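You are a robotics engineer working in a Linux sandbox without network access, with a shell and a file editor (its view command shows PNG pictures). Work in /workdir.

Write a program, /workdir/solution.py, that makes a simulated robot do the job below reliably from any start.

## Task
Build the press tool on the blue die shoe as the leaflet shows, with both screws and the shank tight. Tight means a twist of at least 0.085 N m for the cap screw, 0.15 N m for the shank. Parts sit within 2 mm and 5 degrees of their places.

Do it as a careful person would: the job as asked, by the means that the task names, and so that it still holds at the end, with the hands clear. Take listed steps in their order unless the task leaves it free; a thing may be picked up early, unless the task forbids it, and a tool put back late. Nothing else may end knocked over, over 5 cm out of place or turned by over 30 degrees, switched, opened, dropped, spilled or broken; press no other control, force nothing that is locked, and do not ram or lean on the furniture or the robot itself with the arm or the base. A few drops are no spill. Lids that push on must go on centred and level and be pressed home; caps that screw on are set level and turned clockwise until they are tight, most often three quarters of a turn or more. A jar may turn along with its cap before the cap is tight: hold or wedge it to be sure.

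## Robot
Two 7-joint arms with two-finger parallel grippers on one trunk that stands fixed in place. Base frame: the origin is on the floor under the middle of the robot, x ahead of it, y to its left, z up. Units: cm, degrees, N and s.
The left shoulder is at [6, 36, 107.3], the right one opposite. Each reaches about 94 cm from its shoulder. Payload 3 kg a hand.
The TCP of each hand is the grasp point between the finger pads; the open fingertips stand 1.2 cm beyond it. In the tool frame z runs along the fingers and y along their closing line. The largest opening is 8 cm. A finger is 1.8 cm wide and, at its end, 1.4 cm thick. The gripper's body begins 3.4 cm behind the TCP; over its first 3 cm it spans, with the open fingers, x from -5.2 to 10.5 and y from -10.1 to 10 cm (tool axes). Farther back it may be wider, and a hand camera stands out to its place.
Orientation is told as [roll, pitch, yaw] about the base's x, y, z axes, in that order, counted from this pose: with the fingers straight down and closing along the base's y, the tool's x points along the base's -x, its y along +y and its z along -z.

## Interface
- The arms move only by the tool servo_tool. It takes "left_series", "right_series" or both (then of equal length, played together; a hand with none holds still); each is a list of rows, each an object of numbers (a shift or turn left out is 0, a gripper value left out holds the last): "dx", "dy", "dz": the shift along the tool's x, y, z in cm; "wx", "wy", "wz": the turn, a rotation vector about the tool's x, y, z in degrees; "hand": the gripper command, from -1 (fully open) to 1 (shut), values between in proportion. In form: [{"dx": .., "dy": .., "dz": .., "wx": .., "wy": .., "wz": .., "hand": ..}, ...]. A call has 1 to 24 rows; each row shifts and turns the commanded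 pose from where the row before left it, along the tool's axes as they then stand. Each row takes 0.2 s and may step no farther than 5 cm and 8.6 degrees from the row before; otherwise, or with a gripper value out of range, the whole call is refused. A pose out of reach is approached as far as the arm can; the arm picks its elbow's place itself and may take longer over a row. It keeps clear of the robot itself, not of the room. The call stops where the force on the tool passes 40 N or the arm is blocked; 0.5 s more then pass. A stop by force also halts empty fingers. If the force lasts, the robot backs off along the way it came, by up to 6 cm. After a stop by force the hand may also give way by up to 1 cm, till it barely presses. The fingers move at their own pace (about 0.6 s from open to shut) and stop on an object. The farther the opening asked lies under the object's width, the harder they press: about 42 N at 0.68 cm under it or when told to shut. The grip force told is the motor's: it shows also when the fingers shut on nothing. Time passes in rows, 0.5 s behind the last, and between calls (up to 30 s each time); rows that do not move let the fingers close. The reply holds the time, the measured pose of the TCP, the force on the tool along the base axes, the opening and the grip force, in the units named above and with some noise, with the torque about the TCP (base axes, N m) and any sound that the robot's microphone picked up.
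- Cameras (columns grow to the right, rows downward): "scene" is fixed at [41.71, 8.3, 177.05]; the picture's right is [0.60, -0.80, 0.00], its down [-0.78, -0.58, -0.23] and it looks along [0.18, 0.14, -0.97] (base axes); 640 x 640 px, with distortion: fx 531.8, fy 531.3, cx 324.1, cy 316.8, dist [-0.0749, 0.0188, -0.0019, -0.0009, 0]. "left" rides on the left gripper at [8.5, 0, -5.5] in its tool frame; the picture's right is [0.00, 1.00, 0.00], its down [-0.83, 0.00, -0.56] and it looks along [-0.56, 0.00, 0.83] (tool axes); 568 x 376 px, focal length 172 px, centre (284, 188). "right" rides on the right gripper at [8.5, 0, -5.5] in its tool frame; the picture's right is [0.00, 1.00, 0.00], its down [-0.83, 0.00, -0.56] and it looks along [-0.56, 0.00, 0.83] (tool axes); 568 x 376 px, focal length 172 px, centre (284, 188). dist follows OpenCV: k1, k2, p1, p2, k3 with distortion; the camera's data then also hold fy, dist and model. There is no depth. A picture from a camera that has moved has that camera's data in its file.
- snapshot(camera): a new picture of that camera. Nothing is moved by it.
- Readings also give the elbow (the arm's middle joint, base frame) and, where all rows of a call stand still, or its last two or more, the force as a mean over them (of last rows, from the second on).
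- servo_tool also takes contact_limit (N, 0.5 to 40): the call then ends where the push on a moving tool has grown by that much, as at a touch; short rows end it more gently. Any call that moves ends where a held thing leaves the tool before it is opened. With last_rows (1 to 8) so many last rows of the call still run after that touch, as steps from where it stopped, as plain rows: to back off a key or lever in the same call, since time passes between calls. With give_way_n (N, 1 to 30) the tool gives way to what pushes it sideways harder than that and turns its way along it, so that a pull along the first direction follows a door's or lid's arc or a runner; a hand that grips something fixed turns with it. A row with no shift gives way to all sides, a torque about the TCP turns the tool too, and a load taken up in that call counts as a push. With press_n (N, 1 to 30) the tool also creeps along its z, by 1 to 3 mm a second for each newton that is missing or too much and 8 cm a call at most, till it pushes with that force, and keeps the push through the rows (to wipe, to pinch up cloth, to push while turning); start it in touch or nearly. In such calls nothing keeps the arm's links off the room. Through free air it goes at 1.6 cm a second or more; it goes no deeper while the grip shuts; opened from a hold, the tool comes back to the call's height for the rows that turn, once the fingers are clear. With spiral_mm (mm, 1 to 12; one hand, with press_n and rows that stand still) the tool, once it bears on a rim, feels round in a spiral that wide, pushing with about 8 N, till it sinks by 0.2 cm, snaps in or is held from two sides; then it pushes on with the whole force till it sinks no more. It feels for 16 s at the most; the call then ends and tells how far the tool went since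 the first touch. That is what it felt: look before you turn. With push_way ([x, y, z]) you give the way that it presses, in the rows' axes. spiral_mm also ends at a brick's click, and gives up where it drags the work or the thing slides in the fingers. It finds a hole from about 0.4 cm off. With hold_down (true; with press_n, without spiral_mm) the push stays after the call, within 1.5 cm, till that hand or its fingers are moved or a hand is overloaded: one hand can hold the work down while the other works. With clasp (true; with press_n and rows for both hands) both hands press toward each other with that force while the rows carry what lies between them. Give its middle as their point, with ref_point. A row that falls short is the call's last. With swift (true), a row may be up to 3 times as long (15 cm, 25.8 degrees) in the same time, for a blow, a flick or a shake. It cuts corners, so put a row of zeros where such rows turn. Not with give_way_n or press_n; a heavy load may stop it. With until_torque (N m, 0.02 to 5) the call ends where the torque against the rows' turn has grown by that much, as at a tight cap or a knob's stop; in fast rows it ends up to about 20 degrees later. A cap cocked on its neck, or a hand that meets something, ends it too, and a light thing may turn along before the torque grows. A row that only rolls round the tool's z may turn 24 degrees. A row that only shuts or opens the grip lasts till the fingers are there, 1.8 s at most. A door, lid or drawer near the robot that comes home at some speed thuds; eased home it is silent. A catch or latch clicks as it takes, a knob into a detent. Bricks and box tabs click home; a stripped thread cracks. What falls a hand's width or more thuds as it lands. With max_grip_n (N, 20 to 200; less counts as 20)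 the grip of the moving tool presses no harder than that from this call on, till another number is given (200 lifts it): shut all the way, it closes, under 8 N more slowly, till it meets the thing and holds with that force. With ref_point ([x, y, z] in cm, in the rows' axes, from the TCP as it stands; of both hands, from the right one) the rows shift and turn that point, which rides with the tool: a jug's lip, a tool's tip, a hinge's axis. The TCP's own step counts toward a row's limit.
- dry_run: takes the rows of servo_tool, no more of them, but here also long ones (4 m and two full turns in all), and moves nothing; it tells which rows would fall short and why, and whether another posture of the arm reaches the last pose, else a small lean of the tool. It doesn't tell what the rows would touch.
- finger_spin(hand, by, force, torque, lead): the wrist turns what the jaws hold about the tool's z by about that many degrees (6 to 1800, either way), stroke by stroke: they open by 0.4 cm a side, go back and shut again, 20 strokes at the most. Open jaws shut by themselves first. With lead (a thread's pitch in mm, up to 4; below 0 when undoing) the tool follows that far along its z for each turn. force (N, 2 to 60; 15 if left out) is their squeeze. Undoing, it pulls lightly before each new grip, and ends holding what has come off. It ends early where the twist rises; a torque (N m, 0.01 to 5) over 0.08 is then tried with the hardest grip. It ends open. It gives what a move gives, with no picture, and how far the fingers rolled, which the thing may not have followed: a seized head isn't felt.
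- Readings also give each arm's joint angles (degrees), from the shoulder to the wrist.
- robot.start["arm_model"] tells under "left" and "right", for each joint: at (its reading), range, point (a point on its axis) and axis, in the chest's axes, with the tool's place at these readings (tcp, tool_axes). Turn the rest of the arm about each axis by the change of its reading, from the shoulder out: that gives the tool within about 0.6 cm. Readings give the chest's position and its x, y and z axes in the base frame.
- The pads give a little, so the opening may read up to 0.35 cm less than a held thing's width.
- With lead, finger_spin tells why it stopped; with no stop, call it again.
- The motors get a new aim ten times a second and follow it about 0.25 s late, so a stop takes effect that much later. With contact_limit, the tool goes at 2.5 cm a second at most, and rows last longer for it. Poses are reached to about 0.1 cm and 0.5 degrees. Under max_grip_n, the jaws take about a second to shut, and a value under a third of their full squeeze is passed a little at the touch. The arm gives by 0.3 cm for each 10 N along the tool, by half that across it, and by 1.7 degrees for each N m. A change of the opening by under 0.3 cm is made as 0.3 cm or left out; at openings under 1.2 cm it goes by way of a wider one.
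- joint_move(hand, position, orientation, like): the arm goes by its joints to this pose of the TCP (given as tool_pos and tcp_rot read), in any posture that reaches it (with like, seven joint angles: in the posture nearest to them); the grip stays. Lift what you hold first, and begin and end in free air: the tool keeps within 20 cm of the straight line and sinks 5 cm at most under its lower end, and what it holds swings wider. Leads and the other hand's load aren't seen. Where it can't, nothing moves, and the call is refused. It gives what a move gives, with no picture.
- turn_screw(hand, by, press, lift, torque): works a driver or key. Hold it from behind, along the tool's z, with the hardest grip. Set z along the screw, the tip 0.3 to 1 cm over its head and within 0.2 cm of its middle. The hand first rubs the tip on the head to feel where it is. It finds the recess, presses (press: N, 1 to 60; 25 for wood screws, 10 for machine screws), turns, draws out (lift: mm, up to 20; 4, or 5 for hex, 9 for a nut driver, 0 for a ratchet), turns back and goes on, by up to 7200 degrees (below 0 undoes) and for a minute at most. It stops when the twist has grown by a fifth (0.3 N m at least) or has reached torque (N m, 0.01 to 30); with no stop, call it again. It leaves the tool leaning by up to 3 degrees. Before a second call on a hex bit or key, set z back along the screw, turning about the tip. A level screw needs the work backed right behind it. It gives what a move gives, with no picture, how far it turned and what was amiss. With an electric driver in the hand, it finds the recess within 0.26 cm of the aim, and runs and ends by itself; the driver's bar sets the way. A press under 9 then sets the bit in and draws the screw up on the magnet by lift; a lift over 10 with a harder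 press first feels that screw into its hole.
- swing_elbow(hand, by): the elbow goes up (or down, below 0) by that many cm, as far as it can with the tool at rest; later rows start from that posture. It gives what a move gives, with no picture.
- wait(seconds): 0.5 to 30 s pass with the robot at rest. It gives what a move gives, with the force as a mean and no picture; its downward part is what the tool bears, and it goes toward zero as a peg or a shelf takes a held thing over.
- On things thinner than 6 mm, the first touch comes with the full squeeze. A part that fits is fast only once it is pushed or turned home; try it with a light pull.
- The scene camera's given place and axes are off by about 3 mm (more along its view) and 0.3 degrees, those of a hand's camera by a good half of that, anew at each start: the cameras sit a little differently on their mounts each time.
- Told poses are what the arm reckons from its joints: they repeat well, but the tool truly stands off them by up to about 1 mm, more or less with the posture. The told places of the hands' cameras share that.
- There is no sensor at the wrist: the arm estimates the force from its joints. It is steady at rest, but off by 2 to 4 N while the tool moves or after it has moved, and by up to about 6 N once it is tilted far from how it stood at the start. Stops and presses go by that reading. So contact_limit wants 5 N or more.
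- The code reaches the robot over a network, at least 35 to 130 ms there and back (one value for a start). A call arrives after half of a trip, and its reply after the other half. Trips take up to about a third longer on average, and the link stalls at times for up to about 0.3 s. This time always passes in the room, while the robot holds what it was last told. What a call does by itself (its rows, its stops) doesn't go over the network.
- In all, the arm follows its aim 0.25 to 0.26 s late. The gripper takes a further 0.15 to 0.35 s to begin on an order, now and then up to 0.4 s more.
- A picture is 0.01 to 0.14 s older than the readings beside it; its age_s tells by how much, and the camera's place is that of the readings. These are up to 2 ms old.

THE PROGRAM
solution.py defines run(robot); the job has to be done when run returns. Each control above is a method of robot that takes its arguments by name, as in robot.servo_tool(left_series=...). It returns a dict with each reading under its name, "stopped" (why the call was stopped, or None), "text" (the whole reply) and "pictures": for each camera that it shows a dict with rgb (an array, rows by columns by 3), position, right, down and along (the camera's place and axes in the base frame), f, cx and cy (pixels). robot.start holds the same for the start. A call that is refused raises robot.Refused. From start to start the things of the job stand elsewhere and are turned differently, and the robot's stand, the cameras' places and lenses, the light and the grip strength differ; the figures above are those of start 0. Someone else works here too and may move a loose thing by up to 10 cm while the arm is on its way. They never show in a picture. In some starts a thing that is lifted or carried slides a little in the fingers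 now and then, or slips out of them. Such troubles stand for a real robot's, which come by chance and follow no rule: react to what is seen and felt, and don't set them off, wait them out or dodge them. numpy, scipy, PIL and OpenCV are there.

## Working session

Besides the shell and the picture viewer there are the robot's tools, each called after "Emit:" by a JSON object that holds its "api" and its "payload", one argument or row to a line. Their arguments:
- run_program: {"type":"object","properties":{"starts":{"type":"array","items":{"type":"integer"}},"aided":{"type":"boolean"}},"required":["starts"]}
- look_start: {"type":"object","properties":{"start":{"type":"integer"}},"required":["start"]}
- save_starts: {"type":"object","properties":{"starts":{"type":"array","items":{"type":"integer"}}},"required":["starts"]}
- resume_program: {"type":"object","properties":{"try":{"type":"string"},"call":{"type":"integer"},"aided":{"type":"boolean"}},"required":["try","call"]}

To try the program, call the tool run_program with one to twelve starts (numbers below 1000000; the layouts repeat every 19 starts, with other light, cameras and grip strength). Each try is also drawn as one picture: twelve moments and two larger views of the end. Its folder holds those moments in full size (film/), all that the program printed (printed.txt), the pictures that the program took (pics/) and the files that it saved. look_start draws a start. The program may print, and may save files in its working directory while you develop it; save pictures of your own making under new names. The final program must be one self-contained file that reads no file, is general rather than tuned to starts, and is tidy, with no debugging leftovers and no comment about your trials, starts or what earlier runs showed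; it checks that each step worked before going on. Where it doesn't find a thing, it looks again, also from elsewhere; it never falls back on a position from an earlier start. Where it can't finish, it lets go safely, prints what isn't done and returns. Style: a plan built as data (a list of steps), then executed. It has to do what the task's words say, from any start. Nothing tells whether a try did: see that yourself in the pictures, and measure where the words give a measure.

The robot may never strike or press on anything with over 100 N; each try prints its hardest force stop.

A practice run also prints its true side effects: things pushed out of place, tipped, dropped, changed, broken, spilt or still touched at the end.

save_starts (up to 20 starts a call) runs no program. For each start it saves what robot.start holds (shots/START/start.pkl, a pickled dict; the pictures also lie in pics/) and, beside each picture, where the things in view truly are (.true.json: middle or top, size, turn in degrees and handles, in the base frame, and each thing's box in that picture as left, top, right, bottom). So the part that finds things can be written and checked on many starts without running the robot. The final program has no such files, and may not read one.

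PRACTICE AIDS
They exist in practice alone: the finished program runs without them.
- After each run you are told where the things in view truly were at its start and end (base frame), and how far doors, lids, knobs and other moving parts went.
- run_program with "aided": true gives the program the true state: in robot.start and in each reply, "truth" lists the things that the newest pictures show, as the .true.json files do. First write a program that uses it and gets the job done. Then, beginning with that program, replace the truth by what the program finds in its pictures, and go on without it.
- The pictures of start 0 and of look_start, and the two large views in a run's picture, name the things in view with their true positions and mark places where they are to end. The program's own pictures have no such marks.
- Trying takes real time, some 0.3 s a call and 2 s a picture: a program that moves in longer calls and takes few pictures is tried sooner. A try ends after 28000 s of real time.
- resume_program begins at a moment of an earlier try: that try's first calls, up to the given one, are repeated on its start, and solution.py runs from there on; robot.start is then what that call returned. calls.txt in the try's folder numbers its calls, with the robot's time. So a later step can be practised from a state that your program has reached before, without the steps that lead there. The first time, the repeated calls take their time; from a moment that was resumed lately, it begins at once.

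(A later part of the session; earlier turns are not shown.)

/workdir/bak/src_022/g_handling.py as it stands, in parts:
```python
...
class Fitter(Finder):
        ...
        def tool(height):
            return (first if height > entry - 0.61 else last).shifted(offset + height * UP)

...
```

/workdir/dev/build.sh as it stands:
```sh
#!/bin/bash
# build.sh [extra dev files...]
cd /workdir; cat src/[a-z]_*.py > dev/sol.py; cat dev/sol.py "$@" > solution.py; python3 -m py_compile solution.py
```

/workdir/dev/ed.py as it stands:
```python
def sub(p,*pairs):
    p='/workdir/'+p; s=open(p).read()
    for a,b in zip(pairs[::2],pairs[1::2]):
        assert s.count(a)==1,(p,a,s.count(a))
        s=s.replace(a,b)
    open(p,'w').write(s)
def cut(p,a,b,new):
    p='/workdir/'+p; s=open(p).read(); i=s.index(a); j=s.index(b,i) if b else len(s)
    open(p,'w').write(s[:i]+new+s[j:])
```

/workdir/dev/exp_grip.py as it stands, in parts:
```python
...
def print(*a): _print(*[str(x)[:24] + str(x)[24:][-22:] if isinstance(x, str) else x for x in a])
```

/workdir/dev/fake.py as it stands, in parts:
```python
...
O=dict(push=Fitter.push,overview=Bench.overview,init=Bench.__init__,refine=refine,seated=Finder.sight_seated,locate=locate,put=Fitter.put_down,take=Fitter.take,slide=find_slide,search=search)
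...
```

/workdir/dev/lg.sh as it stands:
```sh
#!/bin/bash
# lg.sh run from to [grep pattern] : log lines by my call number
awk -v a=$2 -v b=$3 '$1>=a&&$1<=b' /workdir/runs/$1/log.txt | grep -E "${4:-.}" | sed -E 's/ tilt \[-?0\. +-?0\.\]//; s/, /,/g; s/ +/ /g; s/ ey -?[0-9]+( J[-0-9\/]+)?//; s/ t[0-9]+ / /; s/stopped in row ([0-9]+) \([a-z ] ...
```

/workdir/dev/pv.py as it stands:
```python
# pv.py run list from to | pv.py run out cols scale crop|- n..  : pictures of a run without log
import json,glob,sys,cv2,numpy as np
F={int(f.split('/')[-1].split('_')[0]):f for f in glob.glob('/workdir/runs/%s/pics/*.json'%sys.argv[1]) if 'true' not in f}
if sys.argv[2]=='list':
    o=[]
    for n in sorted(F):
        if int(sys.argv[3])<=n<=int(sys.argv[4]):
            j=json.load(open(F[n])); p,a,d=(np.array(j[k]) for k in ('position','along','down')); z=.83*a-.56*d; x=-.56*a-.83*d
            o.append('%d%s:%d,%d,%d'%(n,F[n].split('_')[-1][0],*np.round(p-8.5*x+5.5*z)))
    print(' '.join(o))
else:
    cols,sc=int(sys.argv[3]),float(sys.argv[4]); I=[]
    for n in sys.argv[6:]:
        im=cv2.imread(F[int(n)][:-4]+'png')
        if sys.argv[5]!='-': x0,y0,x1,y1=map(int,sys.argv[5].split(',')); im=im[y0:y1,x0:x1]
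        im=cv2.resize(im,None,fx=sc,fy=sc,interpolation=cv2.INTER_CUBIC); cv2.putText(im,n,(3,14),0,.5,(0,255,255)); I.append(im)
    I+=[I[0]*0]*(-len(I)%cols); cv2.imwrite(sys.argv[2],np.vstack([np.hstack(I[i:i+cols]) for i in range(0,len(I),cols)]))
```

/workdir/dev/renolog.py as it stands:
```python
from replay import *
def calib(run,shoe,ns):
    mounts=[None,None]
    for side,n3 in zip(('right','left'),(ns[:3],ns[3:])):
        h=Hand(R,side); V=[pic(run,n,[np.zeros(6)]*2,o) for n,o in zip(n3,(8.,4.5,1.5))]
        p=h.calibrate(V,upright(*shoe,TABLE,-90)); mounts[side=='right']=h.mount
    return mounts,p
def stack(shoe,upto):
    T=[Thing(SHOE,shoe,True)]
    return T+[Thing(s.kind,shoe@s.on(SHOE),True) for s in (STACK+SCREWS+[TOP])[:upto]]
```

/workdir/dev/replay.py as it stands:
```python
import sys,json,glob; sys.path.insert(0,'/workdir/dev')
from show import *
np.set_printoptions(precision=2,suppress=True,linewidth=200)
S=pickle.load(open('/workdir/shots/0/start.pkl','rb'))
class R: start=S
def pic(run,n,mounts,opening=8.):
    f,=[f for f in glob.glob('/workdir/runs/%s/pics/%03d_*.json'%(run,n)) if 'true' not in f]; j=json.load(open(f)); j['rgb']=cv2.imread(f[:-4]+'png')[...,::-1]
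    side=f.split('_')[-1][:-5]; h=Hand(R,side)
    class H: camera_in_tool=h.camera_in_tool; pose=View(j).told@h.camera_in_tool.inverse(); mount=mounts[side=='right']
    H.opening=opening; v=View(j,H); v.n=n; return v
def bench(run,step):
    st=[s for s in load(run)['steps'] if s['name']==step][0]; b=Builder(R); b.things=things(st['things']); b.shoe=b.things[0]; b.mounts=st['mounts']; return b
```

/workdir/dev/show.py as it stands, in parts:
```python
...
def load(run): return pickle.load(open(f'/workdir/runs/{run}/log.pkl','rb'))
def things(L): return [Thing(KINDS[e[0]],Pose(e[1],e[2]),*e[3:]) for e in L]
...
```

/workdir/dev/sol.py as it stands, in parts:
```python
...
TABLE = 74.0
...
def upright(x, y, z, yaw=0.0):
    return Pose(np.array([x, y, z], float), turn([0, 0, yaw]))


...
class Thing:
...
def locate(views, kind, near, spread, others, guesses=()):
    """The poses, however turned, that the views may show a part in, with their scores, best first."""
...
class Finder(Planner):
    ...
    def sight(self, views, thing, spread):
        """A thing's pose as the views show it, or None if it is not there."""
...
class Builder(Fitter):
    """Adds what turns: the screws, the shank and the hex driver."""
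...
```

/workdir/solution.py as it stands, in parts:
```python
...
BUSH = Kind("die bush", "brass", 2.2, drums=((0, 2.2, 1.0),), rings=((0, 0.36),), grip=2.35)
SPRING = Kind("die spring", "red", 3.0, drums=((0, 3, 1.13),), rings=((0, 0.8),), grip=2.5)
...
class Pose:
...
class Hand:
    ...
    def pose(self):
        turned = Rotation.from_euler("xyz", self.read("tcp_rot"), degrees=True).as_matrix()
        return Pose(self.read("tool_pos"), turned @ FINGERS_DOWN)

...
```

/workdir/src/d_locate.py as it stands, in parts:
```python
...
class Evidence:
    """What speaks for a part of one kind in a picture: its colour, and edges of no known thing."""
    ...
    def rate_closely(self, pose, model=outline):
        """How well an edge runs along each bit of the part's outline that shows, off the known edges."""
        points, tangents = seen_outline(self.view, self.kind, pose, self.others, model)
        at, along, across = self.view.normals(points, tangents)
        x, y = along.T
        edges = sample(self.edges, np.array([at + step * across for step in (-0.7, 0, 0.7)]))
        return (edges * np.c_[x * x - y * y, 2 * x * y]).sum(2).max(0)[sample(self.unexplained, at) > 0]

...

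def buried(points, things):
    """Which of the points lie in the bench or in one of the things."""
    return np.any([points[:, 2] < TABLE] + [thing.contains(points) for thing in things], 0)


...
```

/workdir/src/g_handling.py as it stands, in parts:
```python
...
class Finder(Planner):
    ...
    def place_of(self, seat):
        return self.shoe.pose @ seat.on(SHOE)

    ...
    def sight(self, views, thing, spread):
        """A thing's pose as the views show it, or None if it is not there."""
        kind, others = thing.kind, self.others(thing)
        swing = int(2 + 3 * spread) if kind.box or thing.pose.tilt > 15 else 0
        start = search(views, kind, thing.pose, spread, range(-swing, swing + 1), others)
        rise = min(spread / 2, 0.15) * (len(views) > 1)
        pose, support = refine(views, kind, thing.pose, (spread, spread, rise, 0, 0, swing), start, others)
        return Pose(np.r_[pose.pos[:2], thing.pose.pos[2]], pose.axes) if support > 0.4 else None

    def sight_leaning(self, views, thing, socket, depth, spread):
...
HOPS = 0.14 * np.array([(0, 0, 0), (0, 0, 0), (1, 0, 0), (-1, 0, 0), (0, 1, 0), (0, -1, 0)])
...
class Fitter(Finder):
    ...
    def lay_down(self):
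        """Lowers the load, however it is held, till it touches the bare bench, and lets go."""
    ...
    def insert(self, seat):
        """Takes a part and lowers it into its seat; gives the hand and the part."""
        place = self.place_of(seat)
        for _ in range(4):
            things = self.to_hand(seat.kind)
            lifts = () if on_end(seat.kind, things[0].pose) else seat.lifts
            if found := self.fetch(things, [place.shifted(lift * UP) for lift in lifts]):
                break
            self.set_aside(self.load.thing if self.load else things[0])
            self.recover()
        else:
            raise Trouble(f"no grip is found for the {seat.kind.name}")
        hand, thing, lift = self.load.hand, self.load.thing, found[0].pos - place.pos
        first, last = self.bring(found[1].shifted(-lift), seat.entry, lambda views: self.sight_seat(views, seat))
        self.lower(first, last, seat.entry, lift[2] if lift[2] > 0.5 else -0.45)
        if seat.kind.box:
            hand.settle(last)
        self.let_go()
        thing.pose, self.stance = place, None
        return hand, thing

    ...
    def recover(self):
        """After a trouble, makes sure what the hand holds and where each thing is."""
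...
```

View /workdir/runs/038_start138/film.png

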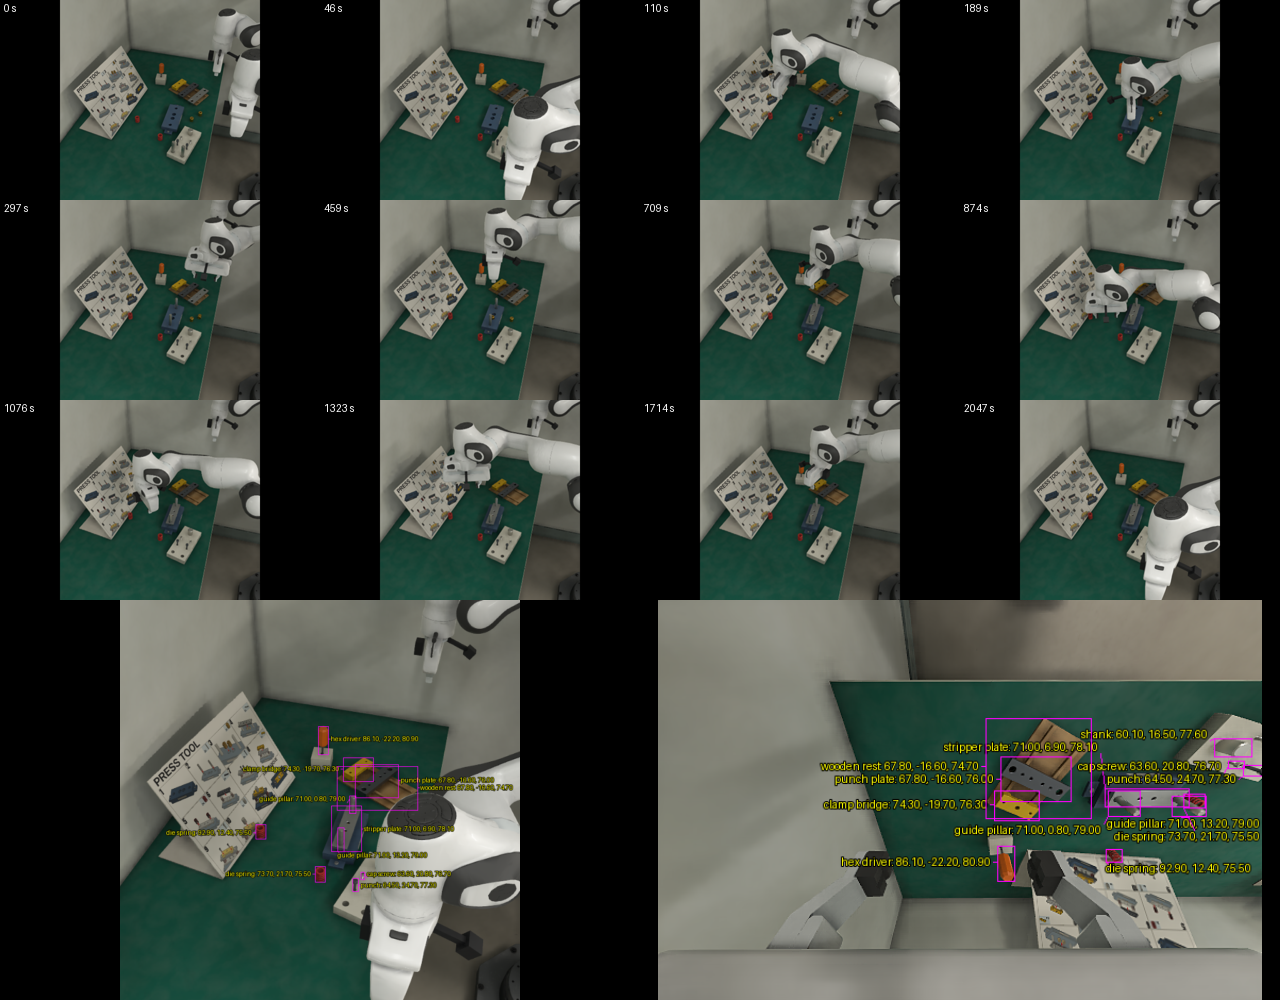

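```bash
cd /workdir && python3 - <<'E'
import sys; sys.path.insert(0,'dev')
from ed import sub
sub('src/d_locate.py', '''def buried(points, things):
''', '''def has_toppled(views, kind, pose, others):
    """Whether a bush or spring that should stand has edges that run the wrong way for it."""
    if kind not in (BUSH, SPRING) or pose.tilt > 15:
        return False
    edges = np.concatenate([Evidence(view, kind, others).rate_closely(pose) for view in views])
    return edges.sum() < 0.6 * len(edges)


def buried(points, things):
''')
sub('src/g_handling.py', '''        return Pose(np.r_[pose.pos[:2], thing.pose.pos[2]], pose.axes) if support > 0.4 else None
''', '''        if support <= 0.4 or has_toppled(views, kind, pose, others):
            return None
        return Pose(np.r_[pose.pos[:2], thing.pose.pos[2]], pose.axes)
''', '''        """Takes a part and lowers it into its seat; gives the hand and the part."""
        place = self.place_of(seat)
''', '''        """Takes a part, anew if it has missed too often, and lowers it into its seat; gives the hand and the part."""
        place = self.place_of(seat)
        if self.load and self.load.misses > len(HOPS):
            self.lay_down()
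            self.recover()
''')
E
dev/build.sh; awk 'length>120' solution.py; cat dev/fake.py | head -120
```

```text
# fake.py layouts|all drop_probability [seed] [v] : kinematic stand-in to exercise the control flow and the planner
import os; os.environ['OMP_NUM_THREADS']=os.environ['OPENBLAS_NUM_THREADS']='1'
import sys,glob,pickle,time,traceback; sys.path.insert(0,'/workdir/dev')
import show, sol
from sol import *
from multiprocessing import Pool
np.set_printoptions(precision=1, suppress=True, linewidth=200); cv2.setNumThreads(1)
class Refused(Exception): pass
class Fake:
    Refused=Refused
    def __init__(s,lay,p,seed):
        s.start=pickle.load(open(f'/workdir/shots/{lay}/start.pkl','rb')); s.rng=np.random.default_rng([seed,lay]); s.p=p
        s.pose={h:Hand(s,h).pose for h in ('left','right')}; s.w={'left':8.,'right':8.}; s.held={'left':None,'right':None}; s.n=0; s.tz=0; s.true={}; s.log=[]; s.near=9
    def reply(s,stopped=None):
        r=dict(stopped=stopped,text='')
        for h,p in s.pose.items():
            r[h+'_tool_pos']=p.pos; r[h+'_tcp_rot']=Rotation.from_matrix(p.axes@FINGERS_DOWN).as_euler('xyz',degrees=True); r[h+'_grip_width']=s.w[h]; r[h+'_ft_torque']=[0,0,s.tz]; r[h+'_contact_force']=[0,0,0]; r[h+'_joint angles']=s.rng.normal(0,20,7)+[25,0,0,0,0,0,0]
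        return r
    def servo_tool(s,contact_limit=None,**k):
        (name,rows),=k.items(); h=name[:-7]; s.n+=1; b=s.b; assert 1<=len(rows)<=24
        who=[f.name for f in traceback.extract_stack()]; s.tz=.4*('wind' in who)
        drop=s.rng.integers(len(rows)) if s.held[h] and 'travel' in who and s.rng.random()<(s.p/2 if 'B' not in sys.argv else s.held[h].kind is BRIDGE and BRIDGE not in s.true and .4) else -1
        for i,r in enumerate(rows):
            d=np.array([r[c] for c in ('dx','dy','dz')]); w=np.array([r[c] for c in ('wx','wy','wz')])
            assert np.linalg.norm(d)<=5 and (np.linalg.norm(w)<=8.6 or (abs(w[2])<=24 and not d.any() and not w[:2].any())),r
            s.pose[h]=s.pose[h]@Pose(d,turn(w))
            if 'hand' in r:
                want=4*(1-r['hand'])
                if want>0: s.held[h]=None; s.w[h]=want
                elif 'push' in who: s.w[h]=0
                elif not s.held[h]:
                    t=min((t for t in b.things if t.kind.grip),key=lambda t:np.linalg.norm(np.vstack([t.pose.out(core(t.kind)),t.middle])-s.pose[h].pos,axis=1).min())
                    if s.w[h]>0: s.held[h]=t; s.w[h]=t.kind.width-.1
            if i==drop:
                t=s.held[h]; s.held[h]=None; s.w[h]=0; s.fall(t,s.pose[h].pos); return s.reply('the held thing left the tool')
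        return s.reply()
    def fall(s,t,at):
        k=t.kind; others=[o for o in s.b.things if o is not t]
        for _ in range(999):
            spot=np.r_[at[:2]+s.rng.normal(0,4+_/20,2),TABLE]
            p=resting(k,spot,s.rng.uniform(0,360),0 if (k.box and not k.recess) or (k.box and 'B' not in sys.argv and s.rng.random()<.5) or not k.box and (k.stands and s.rng.random()<.4) else lying_tilt(k)); P=p.out(skin(k))+.05*UP
            if not any(o.contains(P).any() or Thing(k,p).contains(o.pose.out(skin(o.kind))).any() for o in others): break
        s.true[k]=p; s.log.append('  DROP %s at %s tilt %.0f'%(k.name,spot,p.tilt))
    def joint_move(s,hand,position,orientation,like): return s.reply()
    def wait(s,seconds): return s.reply()
    def dry_run(s,**k): assert all(1<=len(r)<=24 for r in k.values()),k; return dict(text='ok')
    def snapshot(s,camera): return dict(pictures={camera:s.start['pictures'][camera]})
def job(a):
    lay,p,seed=a; R=Fake(lay,p,seed); t0=time.time()
    d=show.load([r for r in sorted(glob.glob('/workdir/runs/0[12][089]_start%d'%lay)) if os.path.exists(r+'/log.pkl')][-1].split('/')[-1])
    vs=[show.view(d,n) for n in sorted(d['views'])[1:6]]
    def overview(b,aside=0): O['overview'](b,aside); return vs[:4],vs[4]
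    def init(b,r): O['init'](b,r); R.b=b
    def refine_(views,kind,pose,*a,**k): r=O['refine'](views,kind,pose,*a,**k) if (views[0] in vs or 'v' in sys.argv) else 0; return r if views[0] in vs else (pose,.8)
    def locate_(views,kind,near,spread,others,guesses=()):
        if 'v' in sys.argv: O['locate'](views,kind,near,spread,others,guesses)
        p=R.true[kind]; return [(.9 if np.abs(Thing(kind,p).middle-near)[:2].max()<spread else .3,p)]
    def put(b,place,stance):
        k=b.load.thing.kind; R.log.append('  put %s %s tilt %.0f'%(k.name,place.pos,place.tilt)); R.true[k]=resting(k,np.r_[place.pos[:2],TABLE],0) if 5<place.tilt<30 else place; O['put'](b,place,stance)
    def push(b,t):
        O['push'](b,t); R.true[t.kind]=t.pose; h,tool=b.stance; R.log.append('  push %s to %s %s lean %.0f'%(t.kind.name,t.middle,h.side,180-tool.tilt))
    Fitter.push=push
    Finder.sight_seated=lambda b,*a,**k:O['seated'](b,*a,**k) and sys._getframe(1).f_code.co_name!='relocate'
    def take(b,g):
        if g.thing.handled or g.cost>8: R.log.append('  take %s %s cost %.1f lean %s'%(g.thing.kind.name,g.hand.side,g.cost,[int(np.degrees(np.arcsin(-t.axes[2,0]))) for t in g.tools]))
        O['take'](b,g)
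    Bench.overview=overview; Bench.__init__=init; Hand.calibrate=lambda h,v,shoe:shoe; sol.refine=refine_; sol.locate=locate_; Fitter.put_down=put; Fitter.take=take
    sol.find_slide=lambda v,k,h,d,kn:('v' in sys.argv and O['slide'](v,k,h,d,kn) and O['slide'](v,k,h,d,True),h)[1]; sol.search=lambda v,k,p,*a,**kw:O['search'](v,k,p,*a,**kw) if v[0] in vs else ('v' in sys.argv and O['search'](v,k,p,*a,**kw),p)[1]
    sol.print=lambda *a:R.log.append(' '.join(a)[:110]) if 'left the tool' not in a[0] else 0
    try: sol.run(R)
    except Exception: R.log.append(traceback.format_exc()[-600:])
    ok=R.log[-1].startswith('The press'); L=R.log[:-1] if ok else R.log
    if ok and 'q' in sys.argv: L=[]
    if not ok and 'q' in sys.argv: L=L[max([i for i,l in enumerate(L) if 'DROP' in l]+[0]):]
    return '\n'.join(['layout %d %s drops %d pushes %d calls %d %.0fs'%(lay,'ok' if ok else 'FAIL',sum('DROP' in l for l in R.log),sum(' push ' in l for l in R.log),R.n,time.time()-t0)]+list(dict.fromkeys(L)))
O=dict(push=Fitter.push,overview=Bench.overview,init=Bench.__init__,refine=refine,seated=Finder.sight_seated,locate=locate,put=Fitter.put_down,take=Fitter.take,slide=find_slide,search=search)
if __name__=='__main__':
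    lays=range(19) if sys.argv[1]=='all' else map(int,sys.argv[1].split(',')); seed=int(sys.argv[3]) if sys.argv[3:] else 0
    for r in Pool(2).imap(job,[(l,float(sys.argv[2]),seed) for l in lays]): print(r,flush=True)
```

```bash
cd /workdir && python3 - <<'E'
import sys; sys.path.insert(0,'dev')
from ed import sub
sub('dev/fake.py',"    sol.print=lambda","    sol.has_toppled=lambda *a:('v' in sys.argv and O['top'](*a),False)[1]\n    sol.print=lambda","O=dict(push=","O=dict(top=has_toppled,push=")
E
cat > /tmp/t2.py <<'E'
import sys; sys.path.insert(0,'/workdir/dev')
from renolog import *
run='038_start139'; mounts,shoe=calib(run,(61,-13),[24,28,32,40,44,48])
b=Builder(R); b.things=stack(shoe,6); b.shoe=b.things[0]
for n in (468,352,396,439,190,236):
    v=pic(run,n,mounts,3.06); p=b.sight([v],Thing(SPRING if n>300 else BUSH,upright(*v.tool.pos[:2],TABLE)),1.0); print(n,p and p.pos)
s,p=locate([pic(run,468,mounts,3.06),pic(run,471,mounts),pic(run,474,mounts)],SPRING,np.array([66,32,75.]),3,b.things,[upright(66,31.9,TABLE)])[0]; print(s,p.pos,p.tilt)
E
python3 /tmp/t2.py; python3 dev/fake.py 0,14 0.1 0 v q; sed -n 1,200p runs/038_start129/printed.txt; python3 dev/pv.py 038_start129 list 640 760
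```

```text
468 None
352 [55.47  4.1  74.  ]
396 [57.61 -0.   74.  ]
439 [67.3  24.27 74.  ]
190 [69.73 -3.15 74.  ]
236 [ 72.39 -15.08  74.  ]
0.7808912889570749 [65.87 33.3  75.13] 90.0
layout 0 ok drops 0 pushes 0 calls 497 26s
layout 14 ok drops 1 pushes 0 calls 589 52s
tighten the left cap screw: the hex driver is not in the fingers
The press tool is built.
654l:56,-4,89 657l:56,-4,89 662l:56,-12,90 686l:56,-12,89 689l:56,-12,89 697r:58,-42,94 700r:58,-42,90 703r:58,-42,90 706r:58,-42,89 715r:58,-43,93 718r:58,-43,93 721r:58,-43,93 724r:58,-42,93 727r:58,-42,93 730r:58,-42,93 734r:58,-42,94 738r:58,-42,90 741r:58,-42,90 744r:58,-42,89 752r:56,-4,98 755r:56,-4,98
```

```bash
cd /workdir && dev/build.sh && cp solution.py bak/solution_039.py && cp -r src bak/src_039 && dev/build.sh dev/wrap.py dev/inject.py
```

```text
(no output)
```

Emit:
{"api": "run_program", "payload": {
  "starts": [65,66,67,69,70,71],
  "aided": true
}}

```text
start 65: the program ran to its end; ended at 1885 s after 1258 calls; force stops 0; side effects: none; picture: runs/039_start65/film.png
truly, at the start (base frame, cm): guide pillar middle [54.7, 20.8, 79.3], turned -109.0 degrees; die bush middle [60.0, 19.6, 75.1], turned -100.0 degrees; die spring middle [51.5, 37.4, 75.5], turned -32.0 degrees; punch middle [53.2, 16.6, 77.3], turned -109.0 degrees; guide pillar middle [50.2, 22.4, 79.3], turned -109.0 degrees; die bush middle [65.0, 32.3, 75.1], turned -153.0 degrees; die spring middle [42.8, 30.3, 75.5], turned -42.0 degrees; punch middle [48.7, 18.2, 77.3], turned -109.0 degrees; stripper plate middle [51.8, -26.4, 75.8], turned -101.0 degrees; punch plate middle [58.9, -27.8, 76.0], turned -101.0 degrees; clamp bridge middle [66.0, -29.3, 76.3], turned -101.0 degrees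; cap screw middle [51.9, 12.8, 76.7], turned -109.0 degrees; cap screw middle [47.4, 14.4, 76.7], turned -109.0 degrees; shank middle [48.0, 8.9, 77.6], turned -109.0 degrees; hex driver middle [74.5, -11.7, 80.9], turned -63.0 degrees; driver stand middle [74.6, -11.6, 76.0], turned -63.0 degrees
truly, at the end (base frame, cm): guide pillar middle [61.0, -4.2, 79.0], turned -167.0 degrees; die bush middle [60.0, 19.6, 75.1], turned -100.0 degrees; die spring middle [51.5, 37.4, 75.5], turned -32.0 degrees; punch middle [53.2, 16.6, 77.3], turned -109.0 degrees; guide pillar middle [61.0, 8.2, 79.0], turned -120.0 degrees; die bush middle [61.0, 3.8, 77.0], turned -147.0 degrees; die spring middle [42.8, 30.3, 75.5], turned -42.0 degrees; punch middle [48.7, 18.2, 77.3], turned -109.0 degrees; stripper plate middle [51.8, -26.4, 75.8], turned -101.0 degrees; punch plate middle [58.9, -27.8, 76.0], turned -101.0 degrees; clamp bridge middle [66.0, -29.3, 76.3], turned -101.0 degrees; cap screw middle [51.9, 12.8, 76.7], turned -109.0 degrees; cap screw middle [47.4, 14.4, 76.7], turned -109.0 degrees; shank middle [48.0, 8.9, 77.6], turned -109.0 degrees; wooden rest middle [58.9, -27.8, 74.7], turned -101.0 degrees; new wheel middle [60.0, 67.0, 75.6], turned -90.0 degrees
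100 right guide pillar: the right DROP
139 left die bush: the left stopped in row 8 (left hand): the held thing left the tool
209 left die bush: the right stopped in row 4 (right hand): the held thing left the tool
253 left die bush: the left stopped in row 20 (left hand): the held thing left the tool
356 left die bush: the die bush is no longer where it was
431 left die bush: the die bush is no longer where it was
503 left die bush: the die bush is no longer where it was
585 left die bush: the die bush is no longer where it was
670 left die bush: the die bush is no longer where it was
755 left die bush: the die bush is no longer where it was
834 left die bush: the die bush is no longer where it was
912 left die bush: the die bush is no longer where it was
991 left die bush: the die bush is no longer where it was
1080 left die bush: the die bush is no longer where it was
1159 left die bush: the die bush is no longer where it was
1253 left die bush: the die bush is no longer where it was
1255 Not done: left die bush; right die bush; stripper plate; left die spring; right die spring; punch plate; left punch; right punch; clamp bridge; left cap screw; right cap screw; line up the bridge; run down the left cap screw; run down the right cap screw; tighten the left cap screw; tighten the right cap screw; put the hex driver back; shank; run down the shank; tighten the shank; square up the tool
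1258 END pi0.0 pi0.0 bu0.5/134 bu3.3/134 pl29.9y-11 sp29.0 sp39.3 pl30.5y-11 pu15.6 pu18.2 br32.5y-11 sc13.4 sc18.4 sh16.7

start 66: the program ran to its end; ended at 1993 s after 1198 calls; force stops 0; side effects: none; picture: runs/039_start66/film.png
truly, at the start (base frame, cm): guide pillar middle [54.9, 16.7, 79.3], turned -87.0 degrees; die bush middle [55.4, -7.7, 75.1], turned -20.0 degrees; die spring middle [60.6, 30.5, 75.5], turned -170.0 degrees; punch middle [55.2, 12.2, 77.3], turned -87.0 degrees; guide pillar middle [50.1, 16.5, 79.3], turned -87.0 degrees; die bush middle [75.1, -3.1, 75.1], turned 143.0 degrees; die spring middle [62.0, 2.6, 75.5], turned -152.0 degrees; punch middle [50.4, 12.0, 77.3], turned -87.0 degrees; stripper plate middle [52.6, -42.4, 75.8], turned -83.0 degrees; punch plate middle [59.7, -41.5, 76.0], turned -83.0 degrees; clamp bridge middle [66.9, -40.6, 76.3], turned -83.0 degrees; cap screw middle [55.4, 8.3, 76.7], turned -87.0 degrees; cap screw middle [50.6, 8.0, 76.7], turned -87.0 degrees; shank middle [53.3, 3.1, 77.6], turned -87.0 degrees; hex driver middle [77.3, -35.6, 80.9], turned -122.0 degrees; driver stand middle [77.5, -35.7, 76.0], turned -122.0 degrees
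truly, at the end (base frame, cm): guide pillar middle [66.0, -19.2, 79.0], turned -124.0 degrees; die spring middle [66.1, -6.8, 80.0], turned 160.0 degrees; guide pillar middle [66.0, -6.8, 79.0], turned 11.0 degrees; die spring middle [66.0, -19.2, 80.0], turned 137.0 degrees; stripper plate middle [66.0, -13.0, 78.1], turned -90.0 degrees; punch plate middle [66.1, -13.0, 82.1], turned -90.0 degrees; clamp bridge middle [66.0, -13.0, 83.6], turned -90.0 degrees; cap screw middle [66.0, -16.7, 83.6], turned -76.0 degrees; shank middle [66.0, -13.0, 85.6], turned -56.0 degrees; wheel guard middle [70.0, 73.0, 85.6], turned -90.0 degrees; new wheel middle [65.0, 52.0, 75.6], turned -90.0 degrees; wooden rest middle [59.7, -41.5, 74.7], turned -83.0 degrees; hex driver middle [77.3, -35.6, 80.9], turned -122.0 degrees; worn wheel middle [70.0, 73.0, 83.0], turned -90.0 degrees; driver stand middle [77.5, -35.7, 76.0], turned -122.0 degrees
59 left guide pillar: the right DROP
273 stripper plate: the right DROP
565 clamp bridge: the right DROP
846 right cap screw: the right DROP
948 tighten the left cap screw: the right DROP
1093 shank: the right DROP
1195 The press tool is built.
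1198 END pi0.0/179 pi0.0 bu? bu? pl0.0y0 sp0.1 sp0.0 pl0.1y0 pu? pu? br0.0y0 sc0.1 sc0.0 sh0.0

start 67: the program ran to its end; ended at 1970 s after 1192 calls; force stops 0; side effects: none; picture: runs/039_start67/film.png
truly, at the start (base frame, cm): guide pillar middle [76.3, 28.8, 79.3], turned -121.0 degrees; die bush middle [87.1, -14.8, 75.1], turned -84.0 degrees; die spring middle [79.7, 7.8, 75.5], turned -120.0 degrees; punch middle [74.0, 24.9, 77.3], turned -121.0 degrees; guide pillar middle [72.2, 31.3, 79.3], turned -121.0 degrees; die bush middle [70.6, 6.4, 75.1], turned -142.0 degrees; die spring middle [61.4, 0.3, 75.5], turned 16.0 degrees; punch middle [69.9, 27.4, 77.3], turned -121.0 degrees; stripper plate middle [61.2, -27.5, 75.8], turned -93.0 degrees; punch plate middle [68.4, -27.9, 76.0], turned -93.0 degrees; clamp bridge middle [75.6, -28.3, 76.3], turned -93.0 degrees; cap screw middle [71.9, 21.5, 76.7], turned -121.0 degrees; cap screw middle [67.8, 24.0, 76.7], turned -121.0 degrees; shank middle [67.3, 18.5, 77.6], turned -121.0 degrees; white tool block middle [70.4, 23.6, 75.3], turned -121.0 degrees; wooden rest middle [68.4, -27.9, 74.7], turned -93.0 degrees
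truly, at the end (base frame, cm): guide pillar middle [71.0, -1.8, 79.0], turned -146.0 degrees; die spring middle [71.0, -1.8, 80.0], turned -130.0 degrees; guide pillar middle [71.0, -14.2, 79.0], turned 101.0 degrees; die spring middle [71.0, -14.2, 80.0], turned -35.0 degrees; stripper plate middle [71.0, -8.0, 78.1], turned -89.0 degrees; punch plate middle [71.0, -8.0, 82.1], turned -90.0 degrees; clamp bridge middle [71.0, -8.0, 83.6], turned -90.0 degrees; cap screw middle [71.0, -4.3, 83.6], turned 98.0 degrees; cap screw middle [71.0, -11.7, 83.6], turned -178.0 degrees; shank middle [71.0, -8.0, 85.6], turned 173.0 degrees; new wheel middle [70.0, 57.0, 75.6], turned -90.0 degrees; hex driver middle [86.1, -37.2, 80.9], turned -99.0 degrees; wheel guard middle [75.0, 78.0, 85.6], turned -90.0 degrees; wooden rest middle [68.4, -27.9, 74.7], turned -93.0 degrees; worn wheel middle [75.0, 78.0, 83.0], turned -90.0 degrees; driver stand middle [85.9, -37.4, 76.0], turned -99.0 degrees
135 right guide pillar: the left DROP
304 stripper plate: the right DROP
603 right punch: the left DROP
685 left cap screw: the left DROP
839 right cap screw: the left DROP
1102 shank: the left DROP
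1189 The press tool is built.
1192 END pi0.0 pi0.0/180 bu? bu? pl0.0y1 sp0.0 sp0.0 pl0.0y0 pu? pu? br0.0y0 sc0.0 sc0.0 sh0.0

start 69: the program ran to its end; ended at 1962 s after 1183 calls; force stops 0; side effects: none; picture: runs/039_start69/film.png
truly, at the start (base frame, cm): guide pillar middle [73.3, 40.9, 79.3], turned -108.0 degrees; die bush middle [54.9, 11.6, 75.1], turned -100.0 degrees; die spring middle [80.7, 9.2, 75.5], turned 126.0 degrees; punch middle [71.9, 36.6, 77.3], turned -108.0 degrees; guide pillar middle [68.7, 42.4, 79.3], turned -108.0 degrees; die bush middle [82.3, -2.5, 75.1], turned -123.0 degrees; die spring middle [65.4, 21.0, 75.5], turned 25.0 degrees; punch middle [67.3, 38.1, 77.3], turned -108.0 degrees; stripper plate middle [59.1, -14.3, 75.8], turned -90.0 degrees; punch plate middle [66.3, -14.2, 76.0], turned -90.0 degrees; clamp bridge middle [73.5, -14.2, 76.3], turned -90.0 degrees; cap screw middle [70.6, 32.8, 76.7], turned -108.0 degrees; cap screw middle [66.0, 34.3, 76.7], turned -108.0 degrees; shank middle [66.8, 28.8, 77.6], turned -108.0 degrees; wooden rest middle [66.3, -14.2, 74.7], turned -90.0 degrees; hex driver middle [86.5, -10.9, 80.9], turned -97.0 degrees
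truly, at the end (base frame, cm): guide pillar middle [71.0, 0.8, 79.0], turned -146.0 degrees; die spring middle [71.0, 0.8, 80.0], turned -165.0 degrees; guide pillar middle [71.0, 13.2, 79.0], turned -146.0 degrees; die spring middle [71.0, 13.2, 80.0], turned 22.0 degrees; stripper plate middle [71.0, 7.0, 78.1], turned -90.0 degrees; punch plate middle [71.0, 7.0, 82.1], turned -90.0 degrees; clamp bridge middle [71.0, 6.9, 83.6], turned -90.0 degrees; cap screw middle [71.1, 10.7, 83.6], turned -163.0 degrees; cap screw middle [71.0, 3.3, 83.6], turned -151.0 degrees; shank middle [71.0, 6.9, 85.6], turned -128.0 degrees; wooden rest middle [66.3, -14.2, 74.7], turned -90.0 degrees; new wheel middle [70.0, 72.0, 75.6], turned -90.0 degrees; white tool block middle [68.6, 34.5, 75.3], turned -108.0 degrees; hex driver middle [86.9, -10.8, 80.9], turned -142.0 degrees
95 left guide pillar: the left stopped in row 5 (left hand): the held thing left the tool
135 left guide pillar: the left DROP
452 punch plate: the right DROP
814 tighten the left cap screw: the right DROP
909 tighten the left cap screw: the hex driver is not in the fingers
964 tighten the left cap screw: the hex driver is no longer where it was
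1180 The press tool is built.
1183 END pi0.0 pi0.0 bu? bu? pl0.0y0 sp0.0 sp0.0 pl0.0y0 pu? pu? br0.1y0 sc0.1 sc0.0 sh0.1

start 70: the program ran to its end; ended at 1621 s after 959 calls; force stops 0; side effects: none; picture: runs/039_start70/film.png
truly, at the start (base frame, cm): guide pillar middle [82.2, 31.5, 79.3], turned -89.0 degrees; die bush middle [90.9, 20.9, 75.1], turned -96.0 degrees; die spring middle [82.8, 37.4, 75.5], turned 61.0 degrees; punch middle [82.3, 27.0, 77.3], turned -89.0 degrees; guide pillar middle [77.4, 31.4, 79.3], turned -89.0 degrees; die bush middle [69.3, 2.6, 75.1], turned -149.0 degrees; die spring middle [68.4, -14.7, 75.5], turned 6.0 degrees; punch middle [77.5, 26.9, 77.3], turned -89.0 degrees; stripper plate middle [65.9, -30.7, 75.8], turned -104.0 degrees; punch plate middle [72.9, -32.5, 76.0], turned -104.0 degrees; clamp bridge middle [79.8, -34.3, 76.3], turned -104.0 degrees; cap screw middle [82.3, 23.0, 76.7], turned -89.0 degrees; cap screw middle [77.5, 22.9, 76.7], turned -89.0 degrees; shank middle [80.0, 18.0, 77.6], turned -89.0 degrees; white tool block middle [79.9, 24.0, 75.3], turned -89.0 degrees; wooden rest middle [72.9, -32.5, 74.7], turned -104.0 degrees
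truly, at the end (base frame, cm): guide pillar middle [76.0, -9.2, 79.0], turned -80.0 degrees; die spring middle [76.0, 3.2, 80.0], turned 168.0 degrees; guide pillar middle [76.0, 3.2, 79.0], turned -110.0 degrees; die spring middle [76.0, -9.2, 80.0], turned 16.0 degrees; stripper plate middle [76.0, -3.1, 78.1], turned -90.0 degrees; punch plate middle [76.0, -3.1, 82.1], turned -90.0 degrees; clamp bridge middle [76.0, -3.1, 83.6], turned -90.0 degrees; cap screw middle [78.2, 6.8, 75.0], turned -94.0 degrees; cap screw middle [76.0, 0.6, 84.2], turned -100.0 degrees; shank middle [80.0, 17.9, 77.6], turned -89.0 degrees; wooden rest middle [72.9, -32.5, 74.7], turned -104.0 degrees; new wheel middle [75.0, 62.0, 75.6], turned -90.0 degrees; wheel guard middle [80.0, 83.0, 85.6], turned -90.0 degrees; worn wheel middle [80.0, 83.0, 83.0], turned -90.0 degrees
105 fetch each far die spring: the left stopped in row 7 (left hand): the held thing left the tool
335 left die spring: the left stopped in row 5 (left hand): the held thing left the tool
458 punch plate: the right DROP
586 right punch: the left DROP
770 right cap screw: the left DROP
835 right cap screw: the cap screw cannot be reached where it is
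844 right cap screw: the cap screw cannot be reached where it is
853 right cap screw: the cap screw cannot be reached where it is
862 right cap screw: the cap screw cannot be reached where it is
871 right cap screw: the cap screw cannot be reached where it is
880 right cap screw: the cap screw cannot be reached where it is
889 right cap screw: the cap screw cannot be reached where it is
898 right cap screw: the cap screw cannot be reached where it is
907 right cap screw: the cap screw cannot be reached where it is
916 right cap screw: the cap screw cannot be reached where it is
925 right cap screw: the cap screw cannot be reached where it is
934 right cap screw: the cap screw cannot be reached where it is
943 right cap screw: the cap screw cannot be reached where it is
952 right cap screw: the cap screw cannot be reached where it is
956 Not done: right cap screw; line up the bridge; run down the left cap screw; run down the right cap screw; tighten the left cap screw; tighten the right cap screw; put the hex driver back; shank; run down the shank; tighten the shank; square up the tool
959 END pi0.0 pi0.0 bu? bu? pl0.1y0 sp0.0/180 sp0.0 pl0.1y0 pu3.1 pu0.1 br0.1y0 sc0.7 sc7.3 sh22.7

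start 71: the program ran to its end; ended at 2577 s after 1693 calls; force stops 0; side effects: none; picture: runs/039_start71/film.png
truly, at the start (base frame, cm): guide pillar middle [78.0, 39.6, 79.3], turned -99.0 degrees; die bush middle [68.5, 1.4, 75.1], turned 61.0 degrees; die spring middle [89.8, 23.7, 75.5], turned 80.0 degrees; punch middle [77.3, 35.2, 77.3], turned -99.0 degrees; guide pillar middle [73.3, 40.4, 79.3], turned -99.0 degrees; die bush middle [85.9, 0.0, 75.1], turned -60.0 degrees; die spring middle [66.7, -3.7, 75.5], turned -1.0 degrees; punch middle [72.6, 35.9, 77.3], turned -99.0 degrees; stripper plate middle [66.8, -21.4, 75.8], turned -61.0 degrees; punch plate middle [73.1, -17.9, 76.0], turned -61.0 degrees; clamp bridge middle [79.3, -14.4, 76.3], turned -61.0 degrees; cap screw middle [76.7, 31.2, 76.7], turned -99.0 degrees; cap screw middle [72.0, 32.0, 76.7], turned -99.0 degrees; shank middle [73.6, 26.7, 77.6], turned -99.0 degrees; wooden rest middle [73.1, -17.9, 74.7], turned -61.0 degrees; white tool block middle [74.5, 32.6, 75.3], turned -99.0 degrees
truly, at the end (base frame, cm): guide pillar middle [75.9, 0.7, 79.0], turned -124.0 degrees; die spring middle [76.1, 13.1, 80.0], turned 142.0 degrees; guide pillar middle [76.1, 13.1, 79.0], turned -124.0 degrees; die spring middle [75.9, 0.7, 80.0], turned 0.0 degrees; stripper plate middle [76.0, 6.9, 78.1], turned -90.0 degrees; punch plate middle [76.0, 6.9, 82.1], turned -92.0 degrees; clamp bridge middle [76.0, 6.8, 83.6], turned -92.0 degrees; cap screw middle [76.1, 10.6, 83.6], turned 60.0 degrees; cap screw middle [75.9, 3.2, 83.6], turned 109.0 degrees; shank middle [76.0, 6.9, 86.5], turned 136.0 degrees; wooden rest middle [73.1, -17.9, 74.7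], turned -61.0 degrees; new wheel middle [75.0, 72.0, 75.6], turned -90.0 degrees; hex driver middle [91.0, -20.3, 80.9], turned -67.0 degrees; white tool block middle [74.5, 32.6, 75.3], turned -99.0 degrees
99 fetch each far die spring: the left DROP
258 right die bush: the die bush does not go in
481 left punch: the left DROP
604 left cap screw: the left DROP
733 right cap screw: the left DROP
1050 shank: the left DROP
1168 tighten the shank: the shank is not tight yet
1205 tighten the shank: the shank is not tight yet
1242 tighten the shank: the shank is not tight yet
1279 tighten the shank: the shank is not tight yet
1316 tighten the shank: the shank is not tight yet
1353 tighten the shank: the shank is not tight yet
1390 tighten the shank: the shank is not tight yet
1427 tighten the shank: the shank is not tight yet
1464 tighten the shank: the shank is not tight yet
1501 tighten the shank: the shank is not tight yet
1538 tighten the shank: the shank is not tight yet
1575 tighten the shank: the shank is not tight yet
1612 tighten the shank: the shank is not tight yet
1649 tighten the shank: the shank is not tight yet
1686 tighten the shank: the shank is not tight yet
1690 Not done: tighten the shank; square up the tool
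1693 END pi0.1/2 pi0.1/2 bu? bu? pl0.1y0 sp0.1/180 sp0.1 pl0.1y-2 pu? pu? br0.2y-2 sc0.1 sc0.1 sh1.0/180
```

```bash
cd /workdir; W=200 dev/lg.sh 039_start65 253 432 "LOCATE|PLAN|fit |PRINT|feel|fingers"
```

```text
253 PRINT left die bush: the left r20: the held thing left the tool
254 fingers<recover l [61.01,3.5,88.42] [0.0,0.1,-175.6] F [1.4,-0.8,-0.2] Tz 0.07 w 0.0 23.8 
255 fingers<let_go l [61.01,3.5,88.43] [0.0,0.1,-175.6] F [1.3,-0.8,-0.2] Tz 0.06 w 0.8 0.1 
262 fit sight<sight_built die shoe [259,262] [61.01 2.01 74.02] yaw -89.9 moved [0.02 0.01 0.02] sup 0.93 
262 fit <genexpr><sight_seated die bush [259,262] [61.01 3.5 75.1 ] yaw -89.9 moved [ 0. -0.01 -0.4 ] sup 0.61 TRUE err [ 0.01 -0.3 -0.8 ] y-147.0 t134
262 fit <genexpr><sight_seated die bush [259,262] [61.01 3.5 75.16] yaw -89.9 moved [ 0. -0.01 -0.34] sup 0.62 TRUE err [ 0.01 -0.3 -0.74] y-147.0 t134
271 LOCATE die bush [265,268,271] spread 16.0 score 0.63 [61.14 3.69 77.4 ] tilt 90 TRUE err [ 0.14 -0.11 0.4 ] y-147.0 t134
280 LOCATE die bush [274,277,280] spread 3.0 score 0.61 [61.1 3.69 77.4 ] tilt 90 TRUE err [ 0.1 -0.11 0.4 ] y-147.0 t134
289 LOCATE die bush [283,286,289] spread 3.0 score 0.64 [61.22 3.62 77.4 ] tilt 90 TRUE err [ 0.22 -0.18 0.4 ] y-147.0 t134
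299 LOCATE die bush [293,296,299] spread 3.0 score 0.63 [61.1 3.68 77.4 ] tilt 90 TRUE err [ 0.1 -0.12 0.4 ] y-147.0 t134
309 LOCATE die bush [303,306,309] spread 34 score 0.61 [61.15 3.65 77.4 ] tilt 90 TRUE err [ 0.15 -0.15 0.4 ] y-147.0 t134
318 LOCATE die bush [312,315,318] spread 3.0 score 0.58 [61.28 3.67 77.4 ] tilt 90 TRUE err [ 0.28 -0.13 0.4 ] y-147.0 t134
327 LOCATE die bush [321,324,327] spread 3.0 score 0.62 [61.05 3.5 77.4 ] tilt 90 TRUE err [ 0.05 -0.3 0.4 ] y-147.0 t134
337 LOCATE die bush [331,334,337] spread 3.0 score 0.65 [61.1 3.68 77.4 ] tilt 90 TRUE err [ 0.1 -0.12 0.4 ] y-147.0 t134
343 fit sight<sight_built die shoe [340,343] [61. 2.03 74. ] yaw -89.8 moved [ 0.01 0.03 -0. ] sup 0.96 
343 fit <genexpr><sight_seated die bush [340,343] [61.01 3.51 75.84] yaw -89.8 moved [ 0.01 -0.01 0.34] sup 0.50 TRUE err [ 0.01 -0.29 -0.06] y-147.0 t134
343 fit <genexpr><sight_seated die bush [340,343] [61. 3.51 75.51] yaw -89.8 moved [-0. -0.01 0.01] sup 0.44 TRUE err [-0. -0.29 -0.39] y-147.0 t134
343 PLAN die bush left cost 5.2 [61.1 3.68 77.84] yaw -87 lean -8 [49.86 -2.78 75.44] yaw -150 lean -8
346 fit sight<sight_loose die bush [346] [61.01 4.79 77.4 ] yaw -86.6 tilt [ 3.4 -57.2] moved [-0.03 0. 0. ] sup 0.54 TRUE err [ 0.07 -0.11 0.4 ] y-147.0 t134
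356 fit sight<sight_loose die bush [356] [61.01 4.79 77.4 ] yaw -86.6 tilt [ 3.4 -57.2] moved [0. 0. 0.] sup 0.00 TRUE err [ 0.07 -0.11 0.4 ] y-147.0 t134
356 PRINT left die bush: the die bush is no longer where it was
366 LOCATE die bush [360,363,366] spread 3.0 score 0.59 [61.16 3.46 76.6 ] tilt 0 TRUE err [ 0.16 -0.34 -0.4 ] y-147.0 t134
376 LOCATE die bush [370,373,376] spread 16.0 score 0.61 [61.08 3.49 77.4 ] tilt 90 TRUE err [ 0.08 -0.31 0.4 ] y-147.0 t134
385 LOCATE die bush [379,382,385] spread 3.0 score 0.59 [61.11 3.47 77.4 ] tilt 90 TRUE err [ 0.11 -0.33 0.4 ] y-147.0 t134
394 LOCATE die bush [388,391,394] spread 3.0 score 0.58 [61.13 3.9 76.83] tilt 145 TRUE err [ 0.13 0.1 -0.17] y-147.0 t134
404 LOCATE die bush [398,401,404] spread 34 score 0.61 [60.89 4.1 77.5 ] tilt 0 TRUE err [-0.11 0.3 0.5 ] y-147.0 t134
413 LOCATE die bush [407,410,413] spread 3.0 score 0.59 [61.12 3.43 76.6 ] tilt 0 TRUE err [ 0.12 -0.37 -0.4 ] y-147.0 t134
422 LOCATE die bush [416,419,422] spread 3.0 score 0.59 [60.98 3.64 77.4 ] tilt 90 TRUE err [-0.02 -0.16 0.4 ] y-147.0 t134
428 fit sight<sight_built die shoe [425,428] [61.01 2.01 74. ] yaw -89.9 moved [0.01 0.01 0. ] sup 0.96 
428 fit <genexpr><sight_seated die bush [425,428] [61.01 3.49 75.89] yaw -89.9 moved [ 0.01 -0.01 0.39] sup 0.53 TRUE err [ 0.01 -0.31 -0.01] y-147.0 t134
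428 fit <genexpr><sight_seated die bush [425,428] [61. 3.49 75.8 ] yaw -89.9 moved [ 0. -0.01 0.3 ] sup 0.49 TRUE err [ 0. -0.31 -0.1 ] y-147.0 t134
428 PLAN die bush left cost 4.3 [61.12 3.43 77.96] yaw -60 lean -8 [60.99 3.5 77.96] yaw -60 lean -8
431 fit sight<sight_loose die bush [431] [60.79 3.7 75.5 ] yaw -89.9 moved [-0.33 0.27 0. ] sup 0.61 TRUE err [-0.21 -0.1 -0.4 ] y-147.0 t134
431 PRINT left die bush: the die bush is no longer where it was
```

```bash
cd /workdir && W=190 dev/lg.sh 039_start71 1050 1135 "LOCATE|PLAN|fit .* shank|PRINT|feel|SLID|held"
```

```text
1050 PRINT shank: the left DROP
1062 LOCATE shank [1056,1059,1062] spread 16.0 score 0.80 [75.29 20.3 75.24] tilt 5 TRUE err [ 0.09 0.2 -0.66] y49.0 t180
1071 LOCATE shank [1065,1068,1071] spread 3.0 score 0.86 [75.24 20.2 75.32] tilt 3 TRUE err [ 0.04 0.1 -0.58] y49.0 t180
1071 PLAN shank left cost 5.0 [75.3 20.15 76.75] yaw -90 lean 12 [75.98 7. 87.43] yaw -80 lean 14
1075 fit sight<sight_loose shank [1075] [75.18 20.28 73.37] yaw 39.9 tilt [ 2.6 -2.1] moved [0.03 0.01 0. ] sup 0.88 TRUE err [ 0.07 0.11 -0.58] y49.0 t180
1085 fit sight<sight_loose shank [1085] [75.16 20.29 73.37] yaw 39.9 tilt [ 2.6 -2.1] moved [-0.02 0. 0. ] sup 0.80 TRUE err [ 0.05 0.11 -0.58] y49.0 t180
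1085 fit sight<sight_loose shank [1079,1082] [75.18 20.28 73.34] yaw 39.9 tilt [ 2.6 -2.1] moved [ 0.02 -0.01 -0.03] sup 0.86 TRUE err [ 0.07 0.11 -0.61] y49.0 t180
1086 feel<take l contact=8 [75.4,20.17,76.78] [-2.6,-11.9,-89.6] F [-3.5,0.9,-1.5] Tz 0.15 w 3.33 0.1 
1088 feel<take l contact=18 [75.34,20.14,79.16] [-2.6,-11.9,-89.6] F [-3.0,1.0,-4.6] Tz 0.19 w 2.44 39.2 
1096 held shank [0. 0. 0.] [0. 0. 0.] TRUE err [-0.17 -0.22 -0.62] y150.0 t162
1096 fit check_load<bring shank [1093,1096] [75.34 6.04 87.82] yaw 140.8 tilt [11.3 16. ] moved [-0. 0. -0.02] sup 0.77 TRUE err [-0.18 -0.22 -0.65] y150.0 t162
1101 feel<lower l contact=6 [76.01,6.84,87.29] [-0.1,-13.9,-80.1] F [-2.9,1.9,-0.9] Tz 0.29 w 2.44 39.8 INMISS [-0.03 0. ]
1102 feel<lower l contact=7.0 [76.03,6.84,87.27] [-0.1,-13.9,-80.1] F [-3.0,1.9,2.8] Tz 0.32 w 2.44 38.8 
1111 fit <genexpr><sight_seated shank [1108,1111] [76.04 6.73 83.87] yaw -92.7 moved [ 0.01 -0.06 -0.18] sup 0.87 TRUE err [ 0.04 0.03 -0.68] y59.0 t180
1111 fit <genexpr><sight_seated shank [1108,1111] [76.04 6.73 83.87] yaw -92.7 moved [ 0. -0.06 -0.18] sup 0.87 TRUE err [ 0.04 0.03 -0.68] y59.0 t180
1115 feel<straddle l contact=8 [76.14,6.93,86.69] [-0.3,0.0,62.3] F [-2.0,-0.6,-0.9] Tz 0.14 w 3.53 0.1 
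1131 fit <genexpr><sight_seated shank [1128,1131] [76.08 6.8 83.85] yaw -92.7 moved [ 0.02 -0.01 0.25] sup 0.77 TRUE err [-0.02 0. -0.7 ] y19.0 t180
1131 fit <genexpr><sight_seated shank [1128,1131] [76.07 6.8 83.81] yaw -92.7 moved [ 0.02 -0.01 0.21] sup 0.74 TRUE err [-0.03 -0. -0.74] y19.0 t180
```

```bash
cd /workdir && python3 dev/show.py 039_start65 /tmp/a.png 5 2.4 224,120,344,250 raw 274 277 280 340 343 039_start71:1065 039_start71:1068 039_start71:1085 039_start71:1108 039_start71:1128
```

```text
(no output)
```

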